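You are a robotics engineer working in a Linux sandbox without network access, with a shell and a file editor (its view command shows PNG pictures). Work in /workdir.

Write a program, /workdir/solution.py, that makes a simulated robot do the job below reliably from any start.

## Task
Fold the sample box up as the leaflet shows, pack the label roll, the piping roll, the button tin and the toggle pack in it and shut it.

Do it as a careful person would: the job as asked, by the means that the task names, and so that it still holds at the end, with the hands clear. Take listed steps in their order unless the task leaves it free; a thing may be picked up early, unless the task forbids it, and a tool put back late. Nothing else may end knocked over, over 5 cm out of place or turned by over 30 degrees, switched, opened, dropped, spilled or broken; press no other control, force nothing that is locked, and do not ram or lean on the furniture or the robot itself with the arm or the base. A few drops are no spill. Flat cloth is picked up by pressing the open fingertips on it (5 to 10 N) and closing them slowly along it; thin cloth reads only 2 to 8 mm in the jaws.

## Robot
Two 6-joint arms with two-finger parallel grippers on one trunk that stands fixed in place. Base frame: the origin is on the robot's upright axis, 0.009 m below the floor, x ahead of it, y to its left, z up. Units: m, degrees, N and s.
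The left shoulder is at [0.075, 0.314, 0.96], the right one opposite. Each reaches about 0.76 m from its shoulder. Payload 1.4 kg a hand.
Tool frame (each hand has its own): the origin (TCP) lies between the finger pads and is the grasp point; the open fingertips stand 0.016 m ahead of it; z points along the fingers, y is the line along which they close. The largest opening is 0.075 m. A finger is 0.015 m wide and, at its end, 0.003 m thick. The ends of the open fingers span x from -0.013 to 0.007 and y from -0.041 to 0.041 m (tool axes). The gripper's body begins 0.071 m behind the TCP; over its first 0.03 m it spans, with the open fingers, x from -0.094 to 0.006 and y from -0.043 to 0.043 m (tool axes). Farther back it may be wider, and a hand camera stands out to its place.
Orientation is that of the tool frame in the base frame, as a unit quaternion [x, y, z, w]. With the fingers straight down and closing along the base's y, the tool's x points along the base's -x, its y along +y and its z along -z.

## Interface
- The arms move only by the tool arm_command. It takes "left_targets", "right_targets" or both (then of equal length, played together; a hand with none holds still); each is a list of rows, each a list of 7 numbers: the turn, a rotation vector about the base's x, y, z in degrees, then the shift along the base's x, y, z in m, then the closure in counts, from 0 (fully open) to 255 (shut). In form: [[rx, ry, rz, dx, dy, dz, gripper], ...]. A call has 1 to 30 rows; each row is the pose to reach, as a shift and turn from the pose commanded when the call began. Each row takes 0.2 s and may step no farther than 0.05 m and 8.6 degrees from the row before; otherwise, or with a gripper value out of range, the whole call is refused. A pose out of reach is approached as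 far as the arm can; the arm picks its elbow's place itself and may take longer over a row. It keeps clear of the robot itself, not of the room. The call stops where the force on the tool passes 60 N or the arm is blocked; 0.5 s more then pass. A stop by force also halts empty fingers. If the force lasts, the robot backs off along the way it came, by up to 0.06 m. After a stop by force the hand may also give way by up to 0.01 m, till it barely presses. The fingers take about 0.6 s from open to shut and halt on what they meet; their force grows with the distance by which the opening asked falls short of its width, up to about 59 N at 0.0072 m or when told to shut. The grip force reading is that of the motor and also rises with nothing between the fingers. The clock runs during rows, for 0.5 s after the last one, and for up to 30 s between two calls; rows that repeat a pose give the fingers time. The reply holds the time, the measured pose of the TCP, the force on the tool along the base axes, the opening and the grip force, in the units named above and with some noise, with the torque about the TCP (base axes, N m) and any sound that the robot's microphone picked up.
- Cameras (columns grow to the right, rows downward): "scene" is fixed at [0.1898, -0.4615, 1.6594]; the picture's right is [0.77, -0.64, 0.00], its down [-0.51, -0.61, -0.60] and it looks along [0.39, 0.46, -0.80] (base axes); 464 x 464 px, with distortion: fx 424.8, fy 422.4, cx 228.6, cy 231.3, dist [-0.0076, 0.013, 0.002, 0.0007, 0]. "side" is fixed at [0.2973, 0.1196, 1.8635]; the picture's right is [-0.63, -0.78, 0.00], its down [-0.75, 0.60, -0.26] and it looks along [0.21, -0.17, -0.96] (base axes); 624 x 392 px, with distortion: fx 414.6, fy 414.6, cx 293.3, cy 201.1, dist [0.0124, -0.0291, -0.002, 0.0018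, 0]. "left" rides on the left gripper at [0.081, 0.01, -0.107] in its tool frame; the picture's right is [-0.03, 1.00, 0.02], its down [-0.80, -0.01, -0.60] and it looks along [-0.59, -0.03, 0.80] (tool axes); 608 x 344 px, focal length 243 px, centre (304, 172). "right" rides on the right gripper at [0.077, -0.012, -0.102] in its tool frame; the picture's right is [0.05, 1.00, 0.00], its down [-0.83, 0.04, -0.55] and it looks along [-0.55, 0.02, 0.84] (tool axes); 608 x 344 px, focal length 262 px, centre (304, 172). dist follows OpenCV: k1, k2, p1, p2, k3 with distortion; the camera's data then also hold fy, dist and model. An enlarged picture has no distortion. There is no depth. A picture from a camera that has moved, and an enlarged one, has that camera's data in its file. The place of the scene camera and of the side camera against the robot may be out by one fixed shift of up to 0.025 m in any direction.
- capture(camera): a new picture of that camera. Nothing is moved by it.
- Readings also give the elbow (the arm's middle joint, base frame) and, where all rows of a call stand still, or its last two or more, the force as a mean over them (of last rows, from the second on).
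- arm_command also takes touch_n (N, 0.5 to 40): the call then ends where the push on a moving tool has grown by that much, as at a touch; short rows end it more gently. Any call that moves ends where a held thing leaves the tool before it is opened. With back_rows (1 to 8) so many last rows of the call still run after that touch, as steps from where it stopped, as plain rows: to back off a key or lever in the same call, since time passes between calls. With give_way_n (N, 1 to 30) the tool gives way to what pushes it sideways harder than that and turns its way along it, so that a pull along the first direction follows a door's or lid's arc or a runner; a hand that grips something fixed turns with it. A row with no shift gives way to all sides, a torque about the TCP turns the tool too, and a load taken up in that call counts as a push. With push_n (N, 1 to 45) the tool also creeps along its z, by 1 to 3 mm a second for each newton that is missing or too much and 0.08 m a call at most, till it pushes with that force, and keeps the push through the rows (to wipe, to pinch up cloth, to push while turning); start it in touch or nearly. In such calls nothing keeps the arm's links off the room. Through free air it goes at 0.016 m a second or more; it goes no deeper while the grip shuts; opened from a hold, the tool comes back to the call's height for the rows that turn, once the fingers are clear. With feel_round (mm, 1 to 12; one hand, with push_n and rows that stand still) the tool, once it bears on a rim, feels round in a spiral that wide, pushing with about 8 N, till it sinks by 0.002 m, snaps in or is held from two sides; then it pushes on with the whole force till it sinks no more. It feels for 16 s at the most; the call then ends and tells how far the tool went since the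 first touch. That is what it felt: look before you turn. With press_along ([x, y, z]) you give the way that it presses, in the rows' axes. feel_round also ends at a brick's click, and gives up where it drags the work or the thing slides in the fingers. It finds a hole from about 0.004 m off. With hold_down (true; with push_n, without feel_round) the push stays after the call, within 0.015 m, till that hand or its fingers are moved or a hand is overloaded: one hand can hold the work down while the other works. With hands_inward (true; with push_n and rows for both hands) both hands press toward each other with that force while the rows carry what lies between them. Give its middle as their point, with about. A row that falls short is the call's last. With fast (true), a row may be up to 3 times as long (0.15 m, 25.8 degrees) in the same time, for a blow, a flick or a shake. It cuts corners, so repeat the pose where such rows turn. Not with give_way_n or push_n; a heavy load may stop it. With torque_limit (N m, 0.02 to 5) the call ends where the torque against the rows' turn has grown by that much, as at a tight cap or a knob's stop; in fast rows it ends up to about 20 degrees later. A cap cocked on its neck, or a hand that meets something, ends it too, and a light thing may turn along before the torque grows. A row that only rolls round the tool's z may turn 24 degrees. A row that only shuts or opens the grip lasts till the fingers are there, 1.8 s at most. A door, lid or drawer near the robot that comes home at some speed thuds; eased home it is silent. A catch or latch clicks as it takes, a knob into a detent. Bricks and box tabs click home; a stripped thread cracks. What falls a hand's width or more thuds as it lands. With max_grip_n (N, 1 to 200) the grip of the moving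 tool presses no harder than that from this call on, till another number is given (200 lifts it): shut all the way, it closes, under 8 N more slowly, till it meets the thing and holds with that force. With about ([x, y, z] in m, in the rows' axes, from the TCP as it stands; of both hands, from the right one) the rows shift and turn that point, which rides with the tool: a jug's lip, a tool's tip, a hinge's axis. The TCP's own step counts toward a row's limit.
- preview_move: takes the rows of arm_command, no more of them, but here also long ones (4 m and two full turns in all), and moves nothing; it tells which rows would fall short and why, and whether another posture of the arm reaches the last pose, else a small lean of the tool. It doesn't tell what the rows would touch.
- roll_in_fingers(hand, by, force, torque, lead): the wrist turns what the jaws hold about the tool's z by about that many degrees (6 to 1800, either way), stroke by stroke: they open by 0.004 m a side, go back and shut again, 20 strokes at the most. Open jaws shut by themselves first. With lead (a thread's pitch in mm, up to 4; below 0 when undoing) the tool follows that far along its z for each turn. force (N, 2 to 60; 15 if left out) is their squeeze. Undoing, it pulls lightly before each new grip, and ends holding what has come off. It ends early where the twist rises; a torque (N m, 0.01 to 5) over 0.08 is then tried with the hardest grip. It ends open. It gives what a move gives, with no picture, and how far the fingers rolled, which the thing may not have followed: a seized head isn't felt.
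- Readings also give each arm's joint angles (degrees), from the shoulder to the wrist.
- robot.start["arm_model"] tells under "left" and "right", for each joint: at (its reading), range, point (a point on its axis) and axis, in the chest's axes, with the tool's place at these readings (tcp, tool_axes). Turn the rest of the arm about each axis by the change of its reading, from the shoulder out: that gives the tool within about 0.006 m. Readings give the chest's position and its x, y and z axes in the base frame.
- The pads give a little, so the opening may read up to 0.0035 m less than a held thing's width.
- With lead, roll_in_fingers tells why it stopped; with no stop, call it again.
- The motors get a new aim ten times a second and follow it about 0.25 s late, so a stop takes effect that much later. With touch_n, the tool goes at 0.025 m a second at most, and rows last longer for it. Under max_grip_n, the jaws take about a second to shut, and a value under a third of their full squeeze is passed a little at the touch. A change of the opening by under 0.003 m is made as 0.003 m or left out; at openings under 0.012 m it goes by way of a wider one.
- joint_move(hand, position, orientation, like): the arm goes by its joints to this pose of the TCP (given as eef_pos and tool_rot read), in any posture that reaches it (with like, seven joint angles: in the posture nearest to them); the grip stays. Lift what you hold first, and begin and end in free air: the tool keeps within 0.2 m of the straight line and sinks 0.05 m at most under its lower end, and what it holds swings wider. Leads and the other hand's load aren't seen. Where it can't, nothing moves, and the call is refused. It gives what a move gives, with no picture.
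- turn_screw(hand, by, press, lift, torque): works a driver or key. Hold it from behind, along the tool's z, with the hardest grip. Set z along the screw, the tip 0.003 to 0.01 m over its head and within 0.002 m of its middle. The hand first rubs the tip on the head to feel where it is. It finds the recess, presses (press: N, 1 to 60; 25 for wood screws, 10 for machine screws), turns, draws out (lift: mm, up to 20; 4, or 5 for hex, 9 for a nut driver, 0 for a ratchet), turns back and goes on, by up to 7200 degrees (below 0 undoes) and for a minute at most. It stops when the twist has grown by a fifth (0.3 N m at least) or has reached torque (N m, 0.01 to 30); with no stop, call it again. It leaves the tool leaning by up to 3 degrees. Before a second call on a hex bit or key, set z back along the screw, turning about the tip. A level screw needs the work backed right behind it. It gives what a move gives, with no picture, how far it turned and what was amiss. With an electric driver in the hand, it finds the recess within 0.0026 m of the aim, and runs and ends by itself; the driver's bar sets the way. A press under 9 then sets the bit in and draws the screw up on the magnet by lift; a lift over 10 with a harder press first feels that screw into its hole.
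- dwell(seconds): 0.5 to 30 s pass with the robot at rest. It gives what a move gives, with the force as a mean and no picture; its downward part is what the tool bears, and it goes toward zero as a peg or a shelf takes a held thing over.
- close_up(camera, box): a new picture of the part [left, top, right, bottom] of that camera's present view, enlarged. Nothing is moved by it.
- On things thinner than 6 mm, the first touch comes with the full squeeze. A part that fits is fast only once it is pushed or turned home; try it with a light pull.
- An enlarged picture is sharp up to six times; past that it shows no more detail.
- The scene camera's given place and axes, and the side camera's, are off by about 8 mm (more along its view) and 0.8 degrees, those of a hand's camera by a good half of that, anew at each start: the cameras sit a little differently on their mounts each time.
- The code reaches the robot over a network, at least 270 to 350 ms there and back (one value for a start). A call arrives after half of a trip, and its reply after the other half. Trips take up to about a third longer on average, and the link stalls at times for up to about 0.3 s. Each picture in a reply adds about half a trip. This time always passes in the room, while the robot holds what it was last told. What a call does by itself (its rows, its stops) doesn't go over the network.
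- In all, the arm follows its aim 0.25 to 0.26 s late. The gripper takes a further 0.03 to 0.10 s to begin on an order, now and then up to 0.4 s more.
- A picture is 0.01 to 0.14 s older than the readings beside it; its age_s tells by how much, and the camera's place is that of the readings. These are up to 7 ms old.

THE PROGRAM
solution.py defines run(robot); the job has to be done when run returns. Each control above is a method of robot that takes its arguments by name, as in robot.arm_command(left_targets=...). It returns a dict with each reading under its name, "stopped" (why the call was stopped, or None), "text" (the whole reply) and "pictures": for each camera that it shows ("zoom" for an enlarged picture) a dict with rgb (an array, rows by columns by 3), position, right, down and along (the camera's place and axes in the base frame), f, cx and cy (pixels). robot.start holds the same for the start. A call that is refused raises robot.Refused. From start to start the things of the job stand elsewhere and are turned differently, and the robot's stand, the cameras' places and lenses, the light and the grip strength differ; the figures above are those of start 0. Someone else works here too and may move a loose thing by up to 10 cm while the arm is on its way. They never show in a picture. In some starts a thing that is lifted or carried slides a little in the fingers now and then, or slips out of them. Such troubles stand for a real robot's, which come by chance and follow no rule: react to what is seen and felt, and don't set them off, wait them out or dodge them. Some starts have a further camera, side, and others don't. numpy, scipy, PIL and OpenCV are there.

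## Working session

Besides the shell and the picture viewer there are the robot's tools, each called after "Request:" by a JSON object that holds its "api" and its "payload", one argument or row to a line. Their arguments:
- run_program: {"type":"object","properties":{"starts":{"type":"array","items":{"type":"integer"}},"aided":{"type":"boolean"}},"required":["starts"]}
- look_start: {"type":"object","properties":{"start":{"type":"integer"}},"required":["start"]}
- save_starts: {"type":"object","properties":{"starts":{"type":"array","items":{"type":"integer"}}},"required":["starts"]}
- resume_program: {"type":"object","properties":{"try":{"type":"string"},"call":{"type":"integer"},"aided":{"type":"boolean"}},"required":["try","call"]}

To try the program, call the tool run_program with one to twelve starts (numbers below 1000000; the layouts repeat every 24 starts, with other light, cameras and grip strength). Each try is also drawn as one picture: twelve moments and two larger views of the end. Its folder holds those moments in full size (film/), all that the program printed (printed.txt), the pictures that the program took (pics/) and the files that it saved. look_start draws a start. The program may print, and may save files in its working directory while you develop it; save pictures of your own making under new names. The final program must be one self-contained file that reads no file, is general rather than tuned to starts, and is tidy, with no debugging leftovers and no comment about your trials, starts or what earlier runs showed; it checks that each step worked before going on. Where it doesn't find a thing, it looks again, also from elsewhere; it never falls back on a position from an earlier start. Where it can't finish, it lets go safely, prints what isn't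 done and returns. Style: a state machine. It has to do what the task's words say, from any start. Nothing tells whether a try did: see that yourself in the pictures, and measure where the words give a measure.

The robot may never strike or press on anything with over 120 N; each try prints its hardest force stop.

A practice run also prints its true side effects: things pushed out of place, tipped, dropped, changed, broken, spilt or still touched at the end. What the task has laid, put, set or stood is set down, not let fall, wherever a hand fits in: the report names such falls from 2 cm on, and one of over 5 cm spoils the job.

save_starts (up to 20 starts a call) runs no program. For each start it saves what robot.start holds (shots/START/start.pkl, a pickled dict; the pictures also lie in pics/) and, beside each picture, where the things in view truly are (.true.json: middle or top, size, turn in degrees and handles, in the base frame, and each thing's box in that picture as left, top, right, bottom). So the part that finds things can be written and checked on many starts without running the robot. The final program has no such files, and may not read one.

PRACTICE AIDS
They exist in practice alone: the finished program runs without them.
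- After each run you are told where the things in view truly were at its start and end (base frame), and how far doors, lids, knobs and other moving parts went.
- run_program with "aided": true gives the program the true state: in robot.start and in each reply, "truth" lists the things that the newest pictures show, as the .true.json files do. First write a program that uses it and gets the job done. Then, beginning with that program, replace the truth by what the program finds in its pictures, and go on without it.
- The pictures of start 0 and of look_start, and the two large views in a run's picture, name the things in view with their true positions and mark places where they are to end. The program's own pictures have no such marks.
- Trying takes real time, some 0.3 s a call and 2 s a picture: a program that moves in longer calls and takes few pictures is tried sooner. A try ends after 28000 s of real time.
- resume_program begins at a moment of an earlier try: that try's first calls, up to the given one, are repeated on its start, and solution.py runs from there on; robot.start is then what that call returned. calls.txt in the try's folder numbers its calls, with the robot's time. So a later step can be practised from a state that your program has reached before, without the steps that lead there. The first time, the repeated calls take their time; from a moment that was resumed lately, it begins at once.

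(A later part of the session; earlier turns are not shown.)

```bash
cd /workdir && cat src/e_job.py src/z_dev.py src/z_exp.py
```

```text
# ----------------------------------------------------------------------------------- handling things

BASE = np.eye(4)
LID_AWAY, LID_LEFT = vec(410, 30, -90), vec(390, -50, 0)  # where the box is best worked on: x, y, yaw
WORK_CENTRE, WORK_WIDTH = vec(430, 30), 660
EASY = 5


class Bench:
    """Looks at the table, and moves the box and the things to where the hands can work on them."""

    def __init__(self, robot):
        self.belief = Belief()
        self.arms = Arms(robot, self.belief)
        self.desk, self.things, self.calibrated = None, {}, set()

    def view(self, hand):
        view = self.arms.view(hand)
        if hand not in self.calibrated and self.arms.gap(hand) > 70:
            if self.belief.see_fingertips(view, self.arms.gap(hand)):
                self.calibrated.add(hand)
        return view

    def view_from(self, hand, x, y, height, heading, tilt, lean=0):
        """A view from a place that is given for the left hand, and mirrored for the right one."""
        side = SIDE[hand]
        self.arms.travel(hand, way(BASE, vec(x, side * y, self.belief.table + height),
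                                   attitude(side * heading, tilt, side * lean), 0 if hand in self.calibrated else WIDE))
        return self.view(hand)

    def look_round(self):
        """Finds the box, the table's edges, the leaflet's stand and the things."""
        arms, belief, views, found = self.arms, self.belief, [], 0
        for hand in sorted(SIDE, key=lambda hand: -SIDE[hand] * arms.read(hand)[1, 3]):
            arms.park(hand)
        for hand in SIDE:
            for spot in ((290, 130, 190, -15, -8), (400, 150, 110, -30, 20, -30), (370, 80, 110, 0, 25, 25)):
                views.append(self.view_from(hand, *spot))
                found += found and belief.see_box(views[-1]) or belief.see_box(views[-1], search=True)
            for spot in ((410, 280, 170, -90, -15), (350, 200, 170, 65, -10), (270, 370, 185, 0, -12)):
                views.append(self.view_from(hand, *spot))
                found += found and belief.see_box(views[-1])
        if found < 6:
            self.belief = arms.belief = Belief()
            self.calibrated.clear()
            raise Trouble("the box is not to be seen")
        self.desk = Desk(belief, views)
        places = grid((430, 0), (330, 600), 3)
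        allowed = np.minimum(self.desk.support(places), self.desk.clearance(places)) > 10
        self.things = {thing: sight(belief, views, thing, places, allowed) for thing in THINGS}

    def look(self, hand):
        """Finds the box from where the hand is."""
        view = self.view(hand)
        if self.belief.see_box(view):
            return
        self.belief.loosen(40, 12)
        if not self.belief.see_box(view, search=True):
            raise Trouble("the box is not where it was")

    def hover(self, hand, target, height):
        """Takes the hand over a way point, with the other one out of its way, and looks from there."""
        self.arms.park(OTHER[hand])
        self.arms.travel(hand, raised(target, height))
        self.look(hand)

    def ease(self, hand, tools):
        """The hand's room in these poses: degrees to a joint's stop, or as much for 3 mm to an obstacle."""
        corners = HAND_CORNERS @ np.swapaxes(tools[..., :2, :3], -1, -2) + tools[..., None, :2, 3]
        free = np.min([self.desk.clearance(corners), corners[..., 0] - 85,
                       norm(corners - SHOULDER[hand][:2], axis=-1) - 85], (0, -1))
        return np.minimum(slack(hand, tools), free / 3)

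    def ease_of(self, needs, boxes=None):
        """The least room of the hands on their way points, which are given in the box frame."""
        boxes = self.belief.box if boxes is None else boxes
        return np.min([self.ease(hand, boxes @ target.tool) for hand, targets in needs.items() for target in targets], 0)

    def crowding(self, states):
        """By how much the box, at each x, y and yaw, comes too near to other things or to the table's edge."""
        outline = edge_points(panel_poses(BASE, self.belief.mean[4:]), slice(None, None, 10))[:, :2]
        places = states[..., None, :2] + turned(outline, states[..., 2:])
        free = np.min([self.desk.clearance(places), places[..., 0] - 90,
                       *(norm(places - thing.place, axis=-1) - THING_RADIUS for thing in self.things.values())], (0, -1))
        return np.maximum(0, 25 - free) + np.maximum(0, 50 - self.desk.support(states[..., :2]))

    def boxes_at(self, states):
        return flat_pose(states[..., 0], states[..., 1], self.belief.mean[2], states[..., 2])

    def bring(self, needs, usual):
        """Moves the box, unless the hands can reach these way points where it is. Tells whether they can."""
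        def comfort(states):
            boxes = self.boxes_at(states)
            pressed = [(boxes @ target.tool @ pose(target.point))[..., :2, 3]
                       for targets in needs.values() for target in targets if target.push[2] < 0]
            room = np.min([self.ease_of(needs, boxes), *(self.desk.support(place) / 3 for place in pressed)], 0)
            return np.minimum(room, 14) - self.crowding(states) / 2

        goal = optimise(lambda states: comfort(states) - norm((states - usual) / [60, 60, 20], axis=-1),
                        usual, vec(110, 150, 40 if self.raised_sides() else 0), 150)
        now = self.belief.mean[Belief.PLANAR]
        if comfort(now) > min(EASY, comfort(goal) - 3) and abs(wrap(now[2] - usual[2])) < 50:
            return True
        self.carry(self.route(now, goal))
        return False

    def route(self, start, goal):
        """The states through which the box gets to the goal, swerving round what is in its way."""
        parts = np.linspace(0, 1, 17)[:, None]

        def routes(swerves, end):
            return start + parts * (end - start) + swerves[..., None, :] * np.sqrt(4 * parts * (1 - parts))

        def merit(states):
            astray = np.maximum(0, norm(states[..., :2] - WORK_CENTRE, axis=-1) - 100).sum(-1)
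            return -self.crowding(states).sum(-1) - (norm(np.diff(states, axis=-2), axis=-1).sum(-1) + astray) / 10

        turn = wrap(goal[2] - start[2])
        ends = [vec(*goal[:2], start[2] + by) for by in (turn - 360, turn, turn + 360) if abs(by) < 220]
        return max((routes(optimise(lambda swerves: merit(routes(swerves, end)), ZERO, vec(100, 150, 20), 30), end)
                    for end in ends), key=merit)

    def raised_sides(self):
        return [flank for flank in FLANK if self.belief.angle(flank + " side") > 55]

    def carry(self, route):
        """Slides the box as far along the route as one grip allows: by a raised side, else by pressing on it."""
        arms, belief, boxes, sides = self.arms, self.belief, self.boxes_at(route), self.raised_sides()
        places = [vec(87 * FLANK[flank], 0, 20) for flank in sides] or [vec(0, y, HALF_CARD) for y in (40, 90)]
        options = []
        for hand, place, heading, tilt in product(SIDE, places, range(-90, 270, 180 if sides else 45), (-12, 0, 12, 25)):
            grip = way(BASE, place, attitude(heading, tilt))
            room = np.minimum.accumulate(self.ease(hand, boxes @ grip.tool))
            count = np.count_nonzero(room > EASY)
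            options.append((count, room[count - 1] - abs(tilt) / 3, hand, grip))
        count, _, hand, grip = max(options, key=lambda option: option[:2])
        if count < 2:
            raise Trouble("the box cannot be moved")

        def at(box, gap=None, push=ZERO):
            return Way(box @ grip.tool, gap, push, TIP)

        self.hover(hand, at(belief.box, WIDE), 55)
        if sides:
            push = -Z
            arms.go({hand: [at(belief.box)]}, step=12)
            if not 1 < arms.jaws(hand, 0, 25) < 7:
                raise Trouble("the box's side is not between the fingers")
        else:
            push = 4 * unit(boxes[-1, :3, 3] - boxes[0, :3, 3]) - 8 * Z
            arms.go({hand: [at(belief.box), at(belief.box, push=-8 * Z)]}, step=12)
        belief.mean[Belief.PLANAR] = route[count - 1]
        belief.loosen(8, 4)
        for flank in sides:
            belief.expect(flank + " side", belief.angle(flank + " side"), 2)
        arms.go({hand: [at(box, push=push) for box in boxes[1:count]]}, step=15)
        arms.jaws(hand, WIDE)
        self.hover(hand, at(belief.box), 70)

    def grasp_for(self, hand, thing):
        """The way point at which the hand best takes the thing, its tilt and its merit."""
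        _, place, yaw = self.things[thing]
        others = vec(*[other.place for name, other in self.things.items() if name != thing])
        straight, options = bearing(*place - SHOULDER[hand][:2]), []
        headings = yaw + vec(0, 180) if thing == "toggle pack" else straight + np.arange(-90, 91, 30)
        for heading, tilt in product(headings, range(-24, 41, 8)):
            grasp = way(BASE, vec(*place, self.belief.table + 5), attitude(heading, tilt), WIDE)
            fingers = apply(grasp.tool, vec([-10, -42, 10], [-10, 42, 10]))[:, None, :2]
            room = min(self.ease(hand, grasp.tool), 14, norm(fingers - others, axis=-1).min() - THING_RADIUS)
            options.append((grasp, tilt, room - abs(tilt - 4) / 3 - abs(wrap(heading - straight)) / 40))
        return max(options, key=lambda option: option[2])

    def find(self, hand, thing):
        """Looks for the thing from ever higher over where it was, till the hand is right above it."""
        for height in (50, 50, 170, 50, 50):
            known = self.things[thing].place
            self.arms.travel(hand, raised(self.grasp_for(hand, thing)[0], height), 55)
            seen = sight(self.belief, [self.view(hand)], thing, grid(known, (130, 130), 3))
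            if seen.likeness > 0.5:
                self.things[thing] = seen
                if norm(seen.place - known) < 20 and height == 50:
                    return
        raise Trouble(f"the {thing} is not to be seen")

    def pick(self, hand, thing):
        """Takes the thing between the fingers and gives the hand's tilt."""
        self.arms.park(OTHER[hand])
        self.find(hand, thing)
        grasp, tilt, _ = self.grasp_for(hand, thing)
        self.arms.go({hand: [raised(grasp, 28), grasp]}, step=10)
        if self.arms.jaws(hand, 0, 6 if "roll" in thing else 10) < 8:
            raise Trouble(f"the {thing} is not between the fingers")
        return tilt

    def put(self, hand, thing, target, height):
        """Carries the thing this high to a way point and sets it down there."""
        arms = self.arms
        arms.stopped_at = {hand: arms.read(hand)}
        arms.travel(hand, raised(target, height), height)
        if arms.gap(hand) < 8:
            place = apply(self.belief.true_pose(hand, arms.stopped_at[hand]), TIP)[:2]
            self.things[thing] = self.things[thing]._replace(place=place)
            raise Trouble(f"the {thing} slipped out of the fingers")
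        arms.go({hand: [target, target._replace(push=-2 * Z)]}, step=8)
        arms.jaws(hand, 62 if "roll" in thing else arms.gap(hand) + 11)
        self.things[thing] = Sighting(1, apply(target.tool, TIP)[:2], bearing(*target.tool[:2, 0]))
        arms.go({hand: [arms.here(hand), raised(arms.here(hand), height + 15)]}, step=15)

    def parking_merit(self, hand, thing, places, tilts):
        """How well places suit the thing: out of the box's way, on the table, apart from the rest and in reach."""
        headings = bearing(*(places - SHOULDER[hand][:2]).T)
        frames = flat_pose(*places.T, self.belief.table + 5, headings)
        room = np.min([self.ease(hand, frames @ way(BASE, ZERO, attitude(0, tilt)).tool) for tilt in tilts], 0)
        apart = np.min([norm(places - other.place, axis=-1) for name, other in self.things.items() if name != thing], 0)
        return np.minimum(0, [2 * (room - 12), self.desk.support(places) - 50, (apart - 100) / 2, 520 - places[..., 0],
                              (SIDE[hand] * (places[..., 1] - WORK_CENTRE[1]) - WORK_WIDTH / 2) / 3]).sum(0)

    def put_aside(self, hand, thing):
        """Moves the thing out of the box's way, if it has to be. Tells whether it had to."""
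        start, tilt = self.things[thing].place, self.grasp_for(hand, thing)[1]

        def best_place():
            return optimise(lambda places: self.parking_merit(hand, thing, places, (4, tilt))
                            - norm(places - start, axis=-1) / 50, vec(380, 400 * SIDE[hand]), vec(170, 150), 100)

        now, then = self.parking_merit(hand, thing, vec(start, best_place()), (np.clip(tilt, -8, 16),))
        if now > then - 12:
            return False
        tilt = self.pick(hand, thing)
        place = best_place()
        self.put(hand, thing, way(BASE, vec(*place, self.belief.table + 5),
                                  attitude(bearing(*place - SHOULDER[hand][:2]), tilt)), 35)
        return True


# ----------------------------------------------------------------------------------------- the job

ROLL, PRESS = 30, 34


def crease_way(box, fold, facing, tilt, inset, roll, gap=WIDE, press=0, shove=0):
    """One fingertip stands inset from the fold's crease; the other lies outward of it, lifted by the roll."""
    panel = PANELS[fold]
    frame = box @ pose(panel.hinge, rot(bearing(*panel.outward[:2]) * Z))
    return way(frame, vec(-inset, -16 * facing * abs(panel.outward[1]), HALF_CARD),
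               attitude(90 * facing, tilt, -facing * roll), gap, vec(-shove, 0, -press), vec(4, facing * gap / 2, 16))


def crease_vantage(box, fold, facing, tilt, angle):
    """From here the panel's edge shows against the table, in a place that tells its angle."""
    return raised(crease_way(box, fold, facing, tilt, np.interp(angle, [25, 80], [-15, 145]), 0), 65)


def crease_needs(fold, hand, facing, tilt):
    return {hand: [crease_way(BASE, fold, facing, tilt, inset, roll, press=1) for inset, roll in ((20, -3), (50, ROLL))]
            + [crease_vantage(BASE, fold, facing, tilt, angle) for angle in (0, 90)]}


class Job(Bench):
    """The state machine: each state does one piece of the work, or sees that it is done, and names the next."""

    def survey(self):
        """find the box and the things"""
        self.look_round()
        return "clear_table"

    def clear_table(self):
        """make room for the box"""
        ordered = sorted(THINGS, key=lambda thing: self.things[thing].place[1])
        for hand, index in (("right", 0), ("right", 1), ("left", 3), ("left", 2)):
            if self.put_aside(hand, ordered[index]):
                return "clear_table"
        return "fold_sides"

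    def fold_sides(self):
        """fold up the sides"""
        return "fold_sides" if self.crease_any(("right side", "left side"), 79, 146, LID_AWAY) else None

    def crease_any(self, folds, enough, furthest, usual):
        """Works on one of these folds that does not yet rest at enough degrees. Tells whether there was one."""
        belief = self.belief
        folds = [fold for fold in folds if belief.angle(fold) < enough]
        if not folds:
            return False

        def merit(option, boxes=None):
            return min(self.ease_of(crease_needs(*option), boxes), 14) - abs(option[3] - 8) / 5

        options = list(product(folds, SIDE, (1, -1), (8, 0, 16, 24)))
        best = max(options, key=lambda option: merit(option) + belief.angle(option[0]) / 10 * (merit(option) > 0))
        if merit(best) < EASY:
            usual = usual if self.raised_sides() else vec(*usual[:2], belief.mean[3])
            best = max(options, key=lambda option: merit(option, self.boxes_at(usual)))
            if not self.bring(crease_needs(*best), usual):
                return True
        self.crease(*best, furthest)
        return True

    def crease(self, fold, hand, facing, tilt, furthest):
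        """Bends a panel further up: one finger pins its neighbour down, the other takes its edge and rolls over."""
        arms, belief = self.arms, self.belief
        length = PANELS[fold].length

        def at(roll, gap=WIDE, press=0, shove=0):
            return crease_way(belief.box, fold, facing, tilt, inset, roll, gap, press, shove)

        def vantage():
            return crease_vantage(belief.box, fold, facing, tilt, belief.angle(fold))

        if norm(change_between(arms.here(hand).tool, vantage().tool)) > 40:
            self.hover(hand, vantage(), 0)
        angle = belief.angle(fold)
        upright = angle > 52
        tip_over = upright and furthest > 95 + ROLL
        inset = min(67 - length * cos(angle), 0.72 * length * sin(furthest - ROLL) / sin(ROLL) if tip_over else 35)
        span = inset + length * cos(min(angle, 90)) + 2
        arms.go({hand: [raised(at(-3), height) for height in (60, length * sin(angle) + 12)]})
        arms.go({hand: [at(-2), at(-2, press=4), at(-4, press=20), at(-4, span, PRESS)]}, step=6)
        gap = arms.jaws(hand, 0, 8)
        height = length if upright else length * sin(angle)
        rolls = np.linspace(-4, ROLL, 9)
        gaps = inset * cos(rolls) + np.sqrt(np.maximum(0, length ** 2 - (height + inset * sin(abs(rolls))) ** 2))
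        belief.loosen(4, 2)
        belief.expect(fold, 0.58 * furthest if upright else np.interp(angle, [0, 22, 35], [20, 38, 70]), 10)
        arms.go({hand: [at(*step, PRESS, 6)._replace(gap=0) for step in zip(rolls, gaps)]}, turn=3)
        if tip_over:
            tight = (gap - HALF_CARD) * sin(furthest) / sin(furthest - ROLL) + HALF_CARD
            arms.aim[hand] = arms.aim[hand]._replace(gap=arms.gap(hand) - 1)
            arms.go({hand: [at(ROLL, step, PRESS, 7) for step in np.linspace(arms.gap(hand), tight, 6)[1:]]}, max_grip_n=20)
        arms.wait(5)
        arms.aim[hand] = arms.aim[hand]._replace(gap=arms.gap(hand))
        opening = [at(ROLL, *step) for step in np.linspace((arms.gap(hand), PRESS), (WIDE, 15), 6)[1:]]
        arms.go({hand: [*opening, at(ROLL - 4), raised(at(10), 25), raised(at(0), 60), vantage()]}, max_grip_n=200)
        self.look(hand)


import sys,pickle,time
from PIL import Image
np.set_printoptions(precision=1,suppress=True,linewidth=220)
class D: q=0;n=0;truth={};seen={};last={};job=None;clock=0
def short(n): return ''.join(w[0] for w in n.split())
def note(r):
    D.seen={t['name'].replace('sample box ','').replace('lid flap','flap').replace('lid wing','wing'):t for t in r.get('truth',[])};D.truth.update(D.seen);D.clock=r.get('clock',D.clock)
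def true_box():
    T=D.seen if 'sample box' in D.seen else D.truth
    if 'sample box' not in T: return None
    a=[(0,0)];b=[T['sample box']['centre'][:2]]
    for n in('left side','right side','front wall','back wall'):
        if n in T: a.append(PANELS[n].hinge[:2]);b.append(T[n]['pivot'][:2])
    a=np.array(a)@[1,1j];b=np.array(b)@[1,1j]*1000;k=np.sum((b-b.mean())*np.conj(a-a.mean()))+3000*np.exp(1j*np.radians(T['sample box']['yaw']));k/=abs(k);c=b.mean()-k*a.mean()
    return vec(c.real,c.imag,T['sample box']['centre'][2]*1000,np.degrees(np.angle(k)))
def changes():
    out=[]
    for n,t in sorted(D.seen.items()):
        if 'now' in t and abs(t['now']-D.last.get(n,0))>1.4: out.append('%s=%.0f'%(short(n),t['now']));D.last[n]=t['now']
    b=true_box()
    if b is not None:
        b=np.r_[b,D.truth['sample box'].get('tilt',0)]
        if abs(b-D.last.get('box',0)).max()>1.9: out.append('box%s'%np.round(b).astype(int));D.last['box']=b
    return ' '.join(out)
def where():
    f=sys._getframe(2)
    while f and not isinstance(f.f_locals.get('self'),Bench): f=f.f_back
    return '%s:%d'%(f.f_code.co_name,f.f_lineno-f.f_code.co_firstlineno) if f else ''
_call=Arms.call
def call(self,control,**k):
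    D.n+=1;r=_call(self,control,**k);note(r)
    if control=='capture':
        p=r['pictures'][k['camera']]
        pickle.dump(dict(p=p,hand=k['camera'],tool=self.read(k['camera']) if k['camera'] in SIDE else None,gap={h:self.gap(h) for h in SIDE},truth=D.truth,box=true_box(),mean=self.belief.mean,cov=self.belief.cov),open('%03d.pkl'%D.n,'wb'));Image.fromarray(p['rgb']).save('%03d.png'%D.n);return r
    ex=[l[:170] for l in r['text'].split('\n') if not l.startswith(('left_','right_','chest','clock','left joints','right joints','stops so far','stopped'))]
    hs=[]
    for h in SIDE:
        if h+'_targets' in k:
            B=self.belief.box;p=apply(inv(B)@self.here(h).tool,self.aim[h].point)
            if p[2]<100: hs.append('%s%s g%.0f'%(h[0],np.round(p).astype(int),self.gap(h))+(' F%s'%np.round(B[:3,:3].T@self.aim[h].push).astype(int) if norm(self.aim[h].push)>.5 else ''))
    print(D.n,where(),*hs,'|',changes(),*([str(r['stopped'])[:90]] if r['stopped'] else []),*ex,file=D.log)
    return r
Arms.call=call
_refine=OutlineFit.refine
def refine(self,s):
    r=_refine(self,s);D.q=max(D.q,r[0]);return r
OutlineFit.refine=refine
_see=Belief.see_box
def see(self,view,search=False):
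    D.q=0;t=time.process_time();tip=lambda:apply(inv(self.box)@self.true_pose(view.hand,view.tool),TIP);a=tip();ok=_see(self,view,search);b=true_box()
    e=['%s%+.0f'%(short(n),self.angle(n)-D.seen[n]['now']) for n in FOLDS if n in D.seen and abs(self.angle(n)-D.seen[n]['now'])>2.5]
    if b is None: e=['%s=%.0f'%(short(n),self.angle(n)) for n in FOLDS if abs(self.angle(n)-D.last.get(n,0))>2];D.last.update({n:self.angle(n) for n in FOLDS if abs(self.angle(n)-D.last.get(n,0))>2})
    print(D.n,'SEE' if ok else 'MISS',view.hand[0],'search'*search,'q%.2f'%D.q,'moved',np.round(tip()-a).astype(int),'err' if b is not None else 'box',np.round(self.mean[:4] if b is None else wrap(self.mean[:4]-b)).astype(int),*e,file=D.log);return ok
Belief.see_box=see
_tips=Belief.see_fingertips
def tips(self,view,gap):
    ok=_tips(self,view,gap);print(D.n,'TIPS',ok,self.mean[self.mount[view.hand]],file=D.log);return ok
Belief.see_fingertips=tips
_sight=sight
def sight(b,views,thing,*a):
    r=_sight(b,views,thing,*a);t=D.truth.get(thing);print(D.n,'SIGHT',thing,'%.2f'%r.likeness,r.place,'' if not t else r.place-1000*vec(*t['centre'][:2]),file=D.log);return r
def plain(o):
    if isinstance(o,(Job,Belief,Arms,Desk)): return ('obj',type(o).__name__,{k:plain(v) for k,v in o.__dict__.items() if k!='robot' and not(k=='belief' and isinstance(o,Arms))})
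    if isinstance(o,(Way,Sighting)): return ('nt',type(o).__name__,list(o))
    if type(o) is dict: return {k:plain(v) for k,v in o.items()}
    return o
def rich(o):
    if type(o) is tuple and len(o)==3 and type(o[0]) is str and o[0]=='obj': r=object.__new__(globals()[o[1]]);r.__dict__.update(rich(o[2]));return r
    if type(o) is tuple and len(o)==3 and type(o[0]) is str and o[0]=='nt': return globals()[o[1]](*o[2])
    if type(o) is dict: return {k:rich(v) for k,v in o.items()}
    return o
def run(robot):
    import traceback
    D.log=open('log.txt','w',1);cfg=dict(CFG);state='survey';job=Job(robot)
    if robot.start['clock']>0:
        j,state,D.n,D.truth,D.last=pickle.load(open('/workdir/runs/'+cfg['resume'],'rb'));j=rich(j);job.arms.__dict__.update(j.__dict__.pop('arms').__dict__);job.__dict__.update(j.__dict__);job.arms.belief=job.belief;job.arms.reply=robot.start;state=cfg.get('state',state)
    note(robot.start);D.job=job;fails=0
    for tick in range(cfg.get('ticks',150)):
        pickle.dump((plain(job),state,D.n,D.truth,D.last),open('state%d'%D.n,'wb'));print('==',state,D.n,'t%.0f'%D.clock,file=D.log)
        if state is None or state==cfg.get('until'): break
        try: state=getattr(job,state)()
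        except Trouble as e:
            print('TROUBLE',e,file=D.log);fails+=1
            if fails>cfg.get('fails',0): break
            job.back_off()
        except Exception: traceback.print_exc(file=D.log);break
    else: pickle.dump((plain(job),state,D.n,D.truth,D.last),open('state%d'%D.n,'wb'));print('== end',state,D.n,file=D.log)
```

```bash
cd /workdir && cat src/b_box.py
```

```text
# ----------------------------------------------------------------------------------------- the box

Panel = namedtuple("Panel", "parent hinge outward length outline")
HALF_CARD = 1.5


def lay_out_panels():
    """The panels of the flat blank, each after the one that it hangs on."""
    middle = {
        "floor": (None, 0, 1, [(86.45, -71.7), (86.45, 71.7)]),
        "front wall": ("floor", -71.7, -1, [(88.3, -118.6), (88.3, -76), (86.5, -71.7)]),
        "wall top": ("front wall", -118.6, -1, [(84, -125.2), (84, -118.6)]),
        "inner wall": ("wall top", -125.2, -1,
                       [(30.5, -169), (31.5, -171.5), (64, -171.5), (65, -169), (81.2, -169), (84, -125.2)]),
        "back wall": ("floor", 71.7, 1, [(86.6, 71.7), (86.6, 118.3)]),
        "lid": ("back wall", 118.3, 1, [(83, 118.3), (83, 251.5)]),
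        "flap": ("lid", 251.5, 1, [(77, 251.5), (65.5, 289.7)]),
    }
    paired = {
        "side": ("floor", (86.45, 0), X, [(86.45, -68.3), (133.9, -68.3), (133.9, 68.3), (86.45, 68.3)]),
        "front ear": ("side", (110, -68.3), -Y,
                      [(90, -68.3), (90, -126.7), (122, -126.7), (132, -107.4), (132, -68.3)]),
        "back ear": ("side", (110, 68.3), Y, [(90, 68.3), (132, 68.3), (132, 102.5), (122, 121.5), (90, 121.5)]),
        "wing": ("lid", (81.7, 192), X,
                 [(81.7, 124.6), (91, 127.5), (99, 133), (107, 143), (121, 167), (121, 229), (81.7, 243.5)]),
    }
    panels = {}

    def add(name, parent, hinge, outward, outline):
        outline = np.c_[outline, np.zeros(len(outline))]
        panels[name] = Panel(parent, hinge, outward, ((outline - hinge) @ outward).max(), outline)

    for name, (parent, y, sense, half) in middle.items():
        add(name, parent, y * Y, sense * Y, np.r_[half, vec(*half[::-1]) * [-1, 1]])
    for (side, sense), (name, (parent, hinge, outward, outline)) in product(FLANK.items(), paired.items()):
        add(f"{side} {name}", parent if parent in middle else f"{side} {parent}", vec(*hinge, 0) * [sense, 1, 1],
            outward * [sense, 1, 1], vec(*outline[::sense]) * [sense, 1])
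    return panels


def sample_edges():
    """Points along both rims of every panel's edges: panel number, place, direction and face."""
    rows = []
    for number, panel in enumerate(PANELS.values()):
        for start, end in zip(panel.outline, np.roll(panel.outline, -1, 0)):
            count = int(norm(end - start) / 5)
            for index, face in product(range(count), (1, -1)):
                place = start + (end - start) * (index + 0.5) / count + face * HALF_CARD * Z
                rows.append((number, place, unit(end - start), face * Z))
    return [np.array(column) for column in zip(*rows)]


FLANK = {"right": 1, "left": -1}
PANELS = lay_out_panels()
FOLDS = list(PANELS)[1:]
EDGE_PANEL, EDGE_PLACE, EDGE_ALONG, EDGE_FACE = sample_edges()
EDGE_OUT = np.cross(EDGE_ALONG, Z)


def panel_poses(floor, angles):
    """Where each panel is, given the floor's pose and the angles of the folds."""
    poses = {"floor": floor}
    for name, angle in zip(FOLDS, angles):
        panel = PANELS[name]
        turn = rot(angle * vec(panel.outward[1], -panel.outward[0], 0))
        poses[name] = poses[panel.parent] @ pose(panel.hinge - turn @ panel.hinge, turn)
    return np.array(list(poses.values()))


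# ------------------------------------------------------------------------------------------ seeing

class View:
    """A picture of a hand camera, with the pose that the arm read when it was taken."""

    def __init__(self, hand, picture, tool):
        self.hand, self.tool = hand, tool
        self.rgb = picture["rgb"].astype(np.float32)
        self.focal, self.centre = picture["f"], vec(picture["cx"], picture["cy"]) - 0.5
        self.size = vec(*self.rgb.shape[1::-1])
        left, _, right = np.linalg.svd(np.c_[picture["right"], picture["down"], picture["along"]])
        self.mount = inv(tool) @ pose(1000 * vec(*picture["position"]), left @ right)
        smooth = cv2.GaussianBlur(self.rgb, (0, 0), 0.8) + 4
        like_table = np.log(cv2.blur(smooth, (9, 9))) @ vec(-1, 2.4, -1)
        white = np.median(smooth[like_table >= np.percentile(like_table, 82)], axis=0)
        self.colour = smooth / white
        self.warmth = (self.rgb / white) @ vec(1, -0.5, -0.5)
        self.card = (np.log(self.colour) @ vec(2, -1, -1) > 0.28) & (self.colour[..., 0] > 0.25)
        self.dark = ~self.card & (self.colour[..., 1] < 0.5)

    def pixels(self, points):
        """The pixels of points that are given in the camera's frame."""
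        return self.centre + self.focal * points[..., :2] / np.maximum(points[..., 2:], 10)

    def shows(self, pixels, border=2):
        return ((pixels >= border) & (pixels <= self.size - 1 - border)).all(-1)


def sample(image, pixels, order=1):
    return map_coordinates(image, [pixels[..., 1], pixels[..., 0]], order=order, mode="nearest")


def silhouette(view, poses, shrink=1):
    """The mask that the panels, posed in the camera's frame, cover in the picture."""
    mask = np.zeros(view.card[::shrink, ::shrink].shape, np.uint8)
    for frame, panel in zip(poses, PANELS.values()):
        corners = view.pixels(apply(frame, panel.outline)) / shrink
        cv2.fillPoly(mask, [np.round(8 * corners).astype(np.int32)], 1, shift=3)
    return mask > 0


def edge_points(poses, chosen, places=EDGE_PLACE):
    frames = poses[EDGE_PANEL[chosen]]
    return np.einsum("nij,nj->ni", frames[:, :3, :3], places[chosen]) + frames[:, :3, 3]


def match_outline(view, poses, reach):
    """Seeks the card's edge within reach pixels across the outline that the model should show.

    Gives the edge samples that were matched, their normals, the pixels found and how many were sought.
    """
    every = np.arange(len(EDGE_PANEL))
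    points = edge_points(poses, every)
    along, out, face = (edge_points(poses, every, EDGE_PLACE + step) - points
                        for step in (EDGE_ALONG, EDGE_OUT, EDGE_FACE))
    pixels = view.pixels(points)
    normals = unit(view.pixels(points + along) - pixels + 1e-9)[:, ::-1] * [1, -1]
    normals *= np.sign(((view.pixels(points + out + face) - pixels) * normals).sum(1))[:, None]
    covered = silhouette(view, poses)
    free = ~(sample(covered, pixels + 2 * normals, 0) | sample(covered, pixels + 6 * normals, 0))
    grazed = (points * out).sum(1) * (points * face).sum(1) < 0
    hidden = sample(view.dark, pixels + 4 * normals, 0) | sample(view.dark, pixels - 4 * normals, 0)
    chosen = every[grazed & free & ~hidden & view.shows(pixels, 5) & (points[:, 2] > 30)]
    pixels, normals = pixels[chosen], normals[chosen]

    offsets = np.arange(-reach - 2, reach + 2.1, 0.5)
    lines = pixels[:, None] + offsets[:, None] * normals[:, None]
    fall = -2 * gaussian_filter1d(sample(view.warmth, lines), 2, axis=1, order=1)
    beyond = lines + 4 * normals[:, None]
    usable = view.shows(lines) & (abs(offsets) <= reach) & ~sample(view.dark | view.card, beyond, 0)
    best = np.clip(np.argmax(fall * usable * np.exp(-0.5 * (offsets / reach) ** 2), 1), 1, len(offsets) - 2)
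    rows = np.arange(len(best))
    before, peak, after = (fall[rows, best + step] for step in (-1, 0, 1))
    fine = np.clip(0.5 * (before - after) / np.minimum(before - 2 * peak + after, -1e-6), -1, 1)
    found = pixels + (offsets[best] + 0.5 * fine)[:, None] * normals
    good = (peak > 0.012) & usable[rows, best]
    return chosen[good], normals[good], found[good], len(chosen)


def find_fingertip(view, tip):
    """The pixel of a fingertip that is expected at this point of the tool, or None."""
    side, from_tool = np.sign(tip[1]), inv(view.mount)
    across, along = side * np.arange(-16, 16, 0.1), np.arange(-40, 35, 0.2)
    grid = view.pixels(apply(from_tool, tip + along[:, None, None] * Z + across[:, None] * Y)).astype(np.float32)
    patch = cv2.remap(view.rgb.max(2), grid[..., 0], grid[..., 1], cv2.INTER_CUBIC)
    finger_level, ground_level = np.percentile(patch[:20], 8), np.median(patch[-150:])
    for _ in range(2):
        dark = cv2.morphologyEx((patch < (finger_level + ground_level) / 2).astype(np.uint8), cv2.MORPH_OPEN,
                                cv2.getStructuringElement(cv2.MORPH_ELLIPSE, (11, 11)))
        labels = cv2.connectedComponents(dark)[1]
        if not labels[0].any():
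            return None
        finger = labels == np.bincount(labels[0][labels[0] > 0]).argmax()
        end = np.nonzero(finger.any(1))[0].max()
        if not 110 <= end <= len(along) - 20:
            return None
        middle = int(np.nonzero(finger[end - 25:end - 8])[1].mean())
        finger_level = np.median(patch[end - 55:end - 25][finger[end - 55:end - 25]])
        ground_level = np.percentile(patch[end - 20:end + 18, max(0, middle - 35):middle + 35], 65)
    rows = np.arange(end - 110, end - 20)
    rise = gaussian_filter1d(patch[rows], 5, axis=1, order=1)
    rim = len(across) - 1 - finger[rows, ::-1].argmax(1)
    rim = np.argmax(rise * (abs(np.arange(len(across)) - rim[:, None]) <= 10), 1)
    straight = np.ones(len(rows), bool)
    for tolerance in (8, 5, 3):
        line = np.polyfit(rows[straight] - rows.mean(), rim[straight], 1)
        straight = abs(np.polyval(line, rows - rows.mean()) - rim) < tolerance
        if straight.mean() < 0.7:
            return None
    if not 15 < finger[end - 25:end - 8].sum(1).mean() < 62:
        return None
    return view.pixels(apply(from_tool, tip + vec(0, across[0] + side * (0.1 * line[1] - 3.6), along[end])))


def error_modes(hand, tool):
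    """The ways in which the tool's true pose departs from its reading, one column each, at their usual size."""
    joints = joints_for(hand, tool)
    _, pivots, axes = chain(hand, joints)
    by_joint = np.r_[np.radians(np.cross(axes, tool[:3, 3] - pivots)).T, axes.T]
    by_base = np.eye(6)
    by_base[:3, 3:] = np.radians(np.cross(np.eye(3), tool[:3, 3] - pivots[0])).T
    ripples = [by_joint * vec(1, 1, 1, 2, 2, 2) * 0.14 * np.exp(-((joints - centre) / 30) ** 2)
               for centre in range(-150, 181, 30)]
    return np.hstack([by_joint * vec(1, 1, 1, 2, 2, 2), by_base * vec(3, 3, 3, 0.3, 0.3, 0.3),
                      by_joint * weight_torques(hand, joints) * vec(0, 0.1, 0.2, 1, 2, 0), *ripples])


class Belief:
    """One Kalman filter over the box's pose and folds, the cameras' mounts and the arms' reading errors."""

    BOX, PLANAR, MODES = 4 + len(FOLDS), [0, 1, 3], 90
    JITTER = vec(0.5, 0.5, 0.5, 0.25, 0.25, 0.25)

    def __init__(self):
        spread = [80, 100, 12, 180] + [0.2] * len(FOLDS)
        self.mount, self.arm = {}, {}
        for hand in SIDE:
            self.mount[hand] = np.arange(6) + len(spread)
            self.arm[hand] = np.arange(self.MODES) + len(spread) + 6
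            spread += [7, 5, 7, 0.4, 0.4, 0.4] + [1] * self.MODES
        self.mean = np.zeros(len(spread))
        self.mean[:3] = 450, 0, 740
        self.cov = np.diag(np.square(spread))

    @property
    def box(self):
        return flat_pose(*self.mean[:4])

    @property
    def table(self):
        return self.mean[2] - HALF_CARD

    def angle(self, fold):
        return self.mean[4 + FOLDS.index(fold)]

    def doubt(self, fold):
        return np.sqrt(np.diag(self.cov)[4 + FOLDS.index(fold)])

    def expect(self, fold, angle, spread):
        index = 4 + FOLDS.index(fold)
        self.cov[index] = self.cov[:, index] = 0
        self.mean[index], self.cov[index, index] = angle, spread ** 2

    def loosen(self, shift, turn):
        """The box may have slid by about this much."""
        self.cov[self.PLANAR, self.PLANAR] += np.square([shift, shift, turn])

    def true_pose(self, hand, read):
        return nudge(read, error_modes(hand, read) @ self.mean[self.arm[hand]])

    def reading_for(self, hand, true):
        read = true
        for _ in range(2):
            read = nudge(true, -error_modes(hand, read) @ self.mean[self.arm[hand]])
        return read

    def camera(self, view):
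        return self.true_pose(view.hand, view.tool) @ nudge(view.mount, self.mean[self.mount[view.hand]])

    def see_fingertips(self, view, gap):
        """Learns how the camera sits on the hand from where both fingertips show."""
        tips = vec(*[(6, side * (gap / 2 + 1.9), 16) for side in (-1, 1)])
        found = [find_fingertip(view, tip) for tip in tips]
        if any(pixel is None for pixel in found):
            return False
        index = self.mount[view.hand]

        def predict(error):
            return view.pixels(apply(inv(nudge(view.mount, error)), tips - [[0, -0.6, 0], [0, 0.6, 0]])).ravel()

        error, cov = self.mean[index], self.cov[np.ix_(index, index)]
        for _ in range(3):
            slope = np.transpose([predict(error + 0.01 * step) - predict(error) for step in np.eye(6)]) / 0.01
            surprise = np.ravel(found) - predict(error) + slope @ (error - self.mean[index])
            weight = inv(slope @ cov @ slope.T + 0.1 * np.eye(4))
            gain = self.cov[:, index] @ slope.T @ weight
            error = self.mean[index] + gain[index] @ surprise
        if surprise @ weight @ surprise > 25:
            return False
        self.mean += gain @ surprise
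        self.cov -= gain @ slope @ self.cov[index]
        return True

    def see_box(self, view, search=False):
        """Fits the box's outline in the view and, if that succeeds, learns from it."""
        pick = np.eye(len(self.mean))
        link = np.vstack([pick[:self.BOX], pick[self.mount[view.hand]],
                          error_modes(view.hand, view.tool) @ pick[self.arm[view.hand]]])
        prior, cov = link @ self.mean, link @ self.cov @ link.T
        cov[-6:, -6:] += np.diag(self.JITTER ** 2)
        fit = OutlineFit(view, prior, cov)
        starts = fit.likely_starts() if search else fit.fold_starts()
        quality, state, left_over = max((fit.refine(start) for start in starts), key=lambda result: result[0])
        if quality < 0.7:
            return False
        gain = self.cov @ link.T @ inv(cov)
        self.mean += gain @ (state - prior)
        self.cov -= gain @ (cov - left_over) @ gain.T
        self.cov = (self.cov + self.cov.T) / 2
        return True


class OutlineFit:
    """Fits a state (box pose, folds, mount error, tool error) with a Gaussian prior to one view."""

    def __init__(self, view, prior, cov):
        self.view, self.prior, self.cov = view, prior, cov

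    def poses(self, state):
        camera = nudge(self.view.tool, state[-6:]) @ nudge(self.view.mount, state[-12:-6])
        return panel_poses(inv(camera) @ flat_pose(*state[:4]), state[4:-12])

    def overlap(self, state):
        model, card = silhouette(self.view, self.poses(state), 4), self.view.card[::4, ::4]
        return np.count_nonzero(model & card) / (1 + np.count_nonzero(model & ~self.view.dark[::4, ::4] | card))

    def fold_starts(self):
        """The prior, and the same with other angles of the folds that are in doubt."""
        spread = np.sqrt(np.diag(self.cov))
        spread[:4] = spread[Belief.BOX:] = spread[spread < 6] = 0
        return [self.prior + step * spread for step in ((0, -1, 1, -2, -3) if spread.any() else (0,))]

    def likely_starts(self):
        """A few states whose silhouettes cover the card well, found by random search."""
        random = np.random.default_rng(0)
        spread = np.sqrt(np.diag(self.cov)) * (np.arange(len(self.prior)) < Belief.BOX)

        def best(states, count):
            return sorted(states, key=self.overlap)[-count:]

        def around(state, scale, count):
            return [state, *(state + scale * random.normal(size=(count, len(state))))]

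        starts = best(around(self.prior, spread, 600), 24)
        for scale, kept in ((30, 24), (20, 20), (15, 16), (12, 12), (8, 8), (5, 6), (3, 5)):
            scale = np.minimum(spread / 2, np.where(np.arange(len(spread)) == 3, scale / 2, scale))
            starts = best([best(around(start, scale, 25), 1)[0] for start in starts], kept)
        return starts

    def refine(self, state):
        """Gives the share of the outline that fits, the fitted state and its covariance."""
        view, stiffness, prior = self.view, inv(self.cov), self.prior.copy()
        prior[4:Belief.BOX] = state[4:Belief.BOX]
        for reach in (36, 26, 18, 12, 8, 5, 4, 4):
            chosen, normals, found, sought = match_outline(view, self.poses(state), reach)
            if len(chosen) < 25:
                return 0, state, self.cov

            def misses(trial):
                return ((found - view.pixels(edge_points(self.poses(trial), chosen))) * normals).sum(1)

            miss = misses(state)
            slope = np.transpose([miss - misses(state + 0.01 * step) for step in np.eye(len(state))]) / 0.01
            move = np.zeros(len(state))
            for _ in range(4):
                weight = (1 + ((miss - slope @ move) / (0.25 * reach)) ** 2) ** -1.5 / (0.4 * reach) ** 2
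                information = slope.T @ (slope * weight[:, None]) + stiffness
                move = np.linalg.solve(information, slope.T @ (weight * miss) + stiffness @ (prior - state))
            state = state + move
        return np.count_nonzero(abs(miss - slope @ move) < 2) / max(sought, 50), state, inv(information)
```

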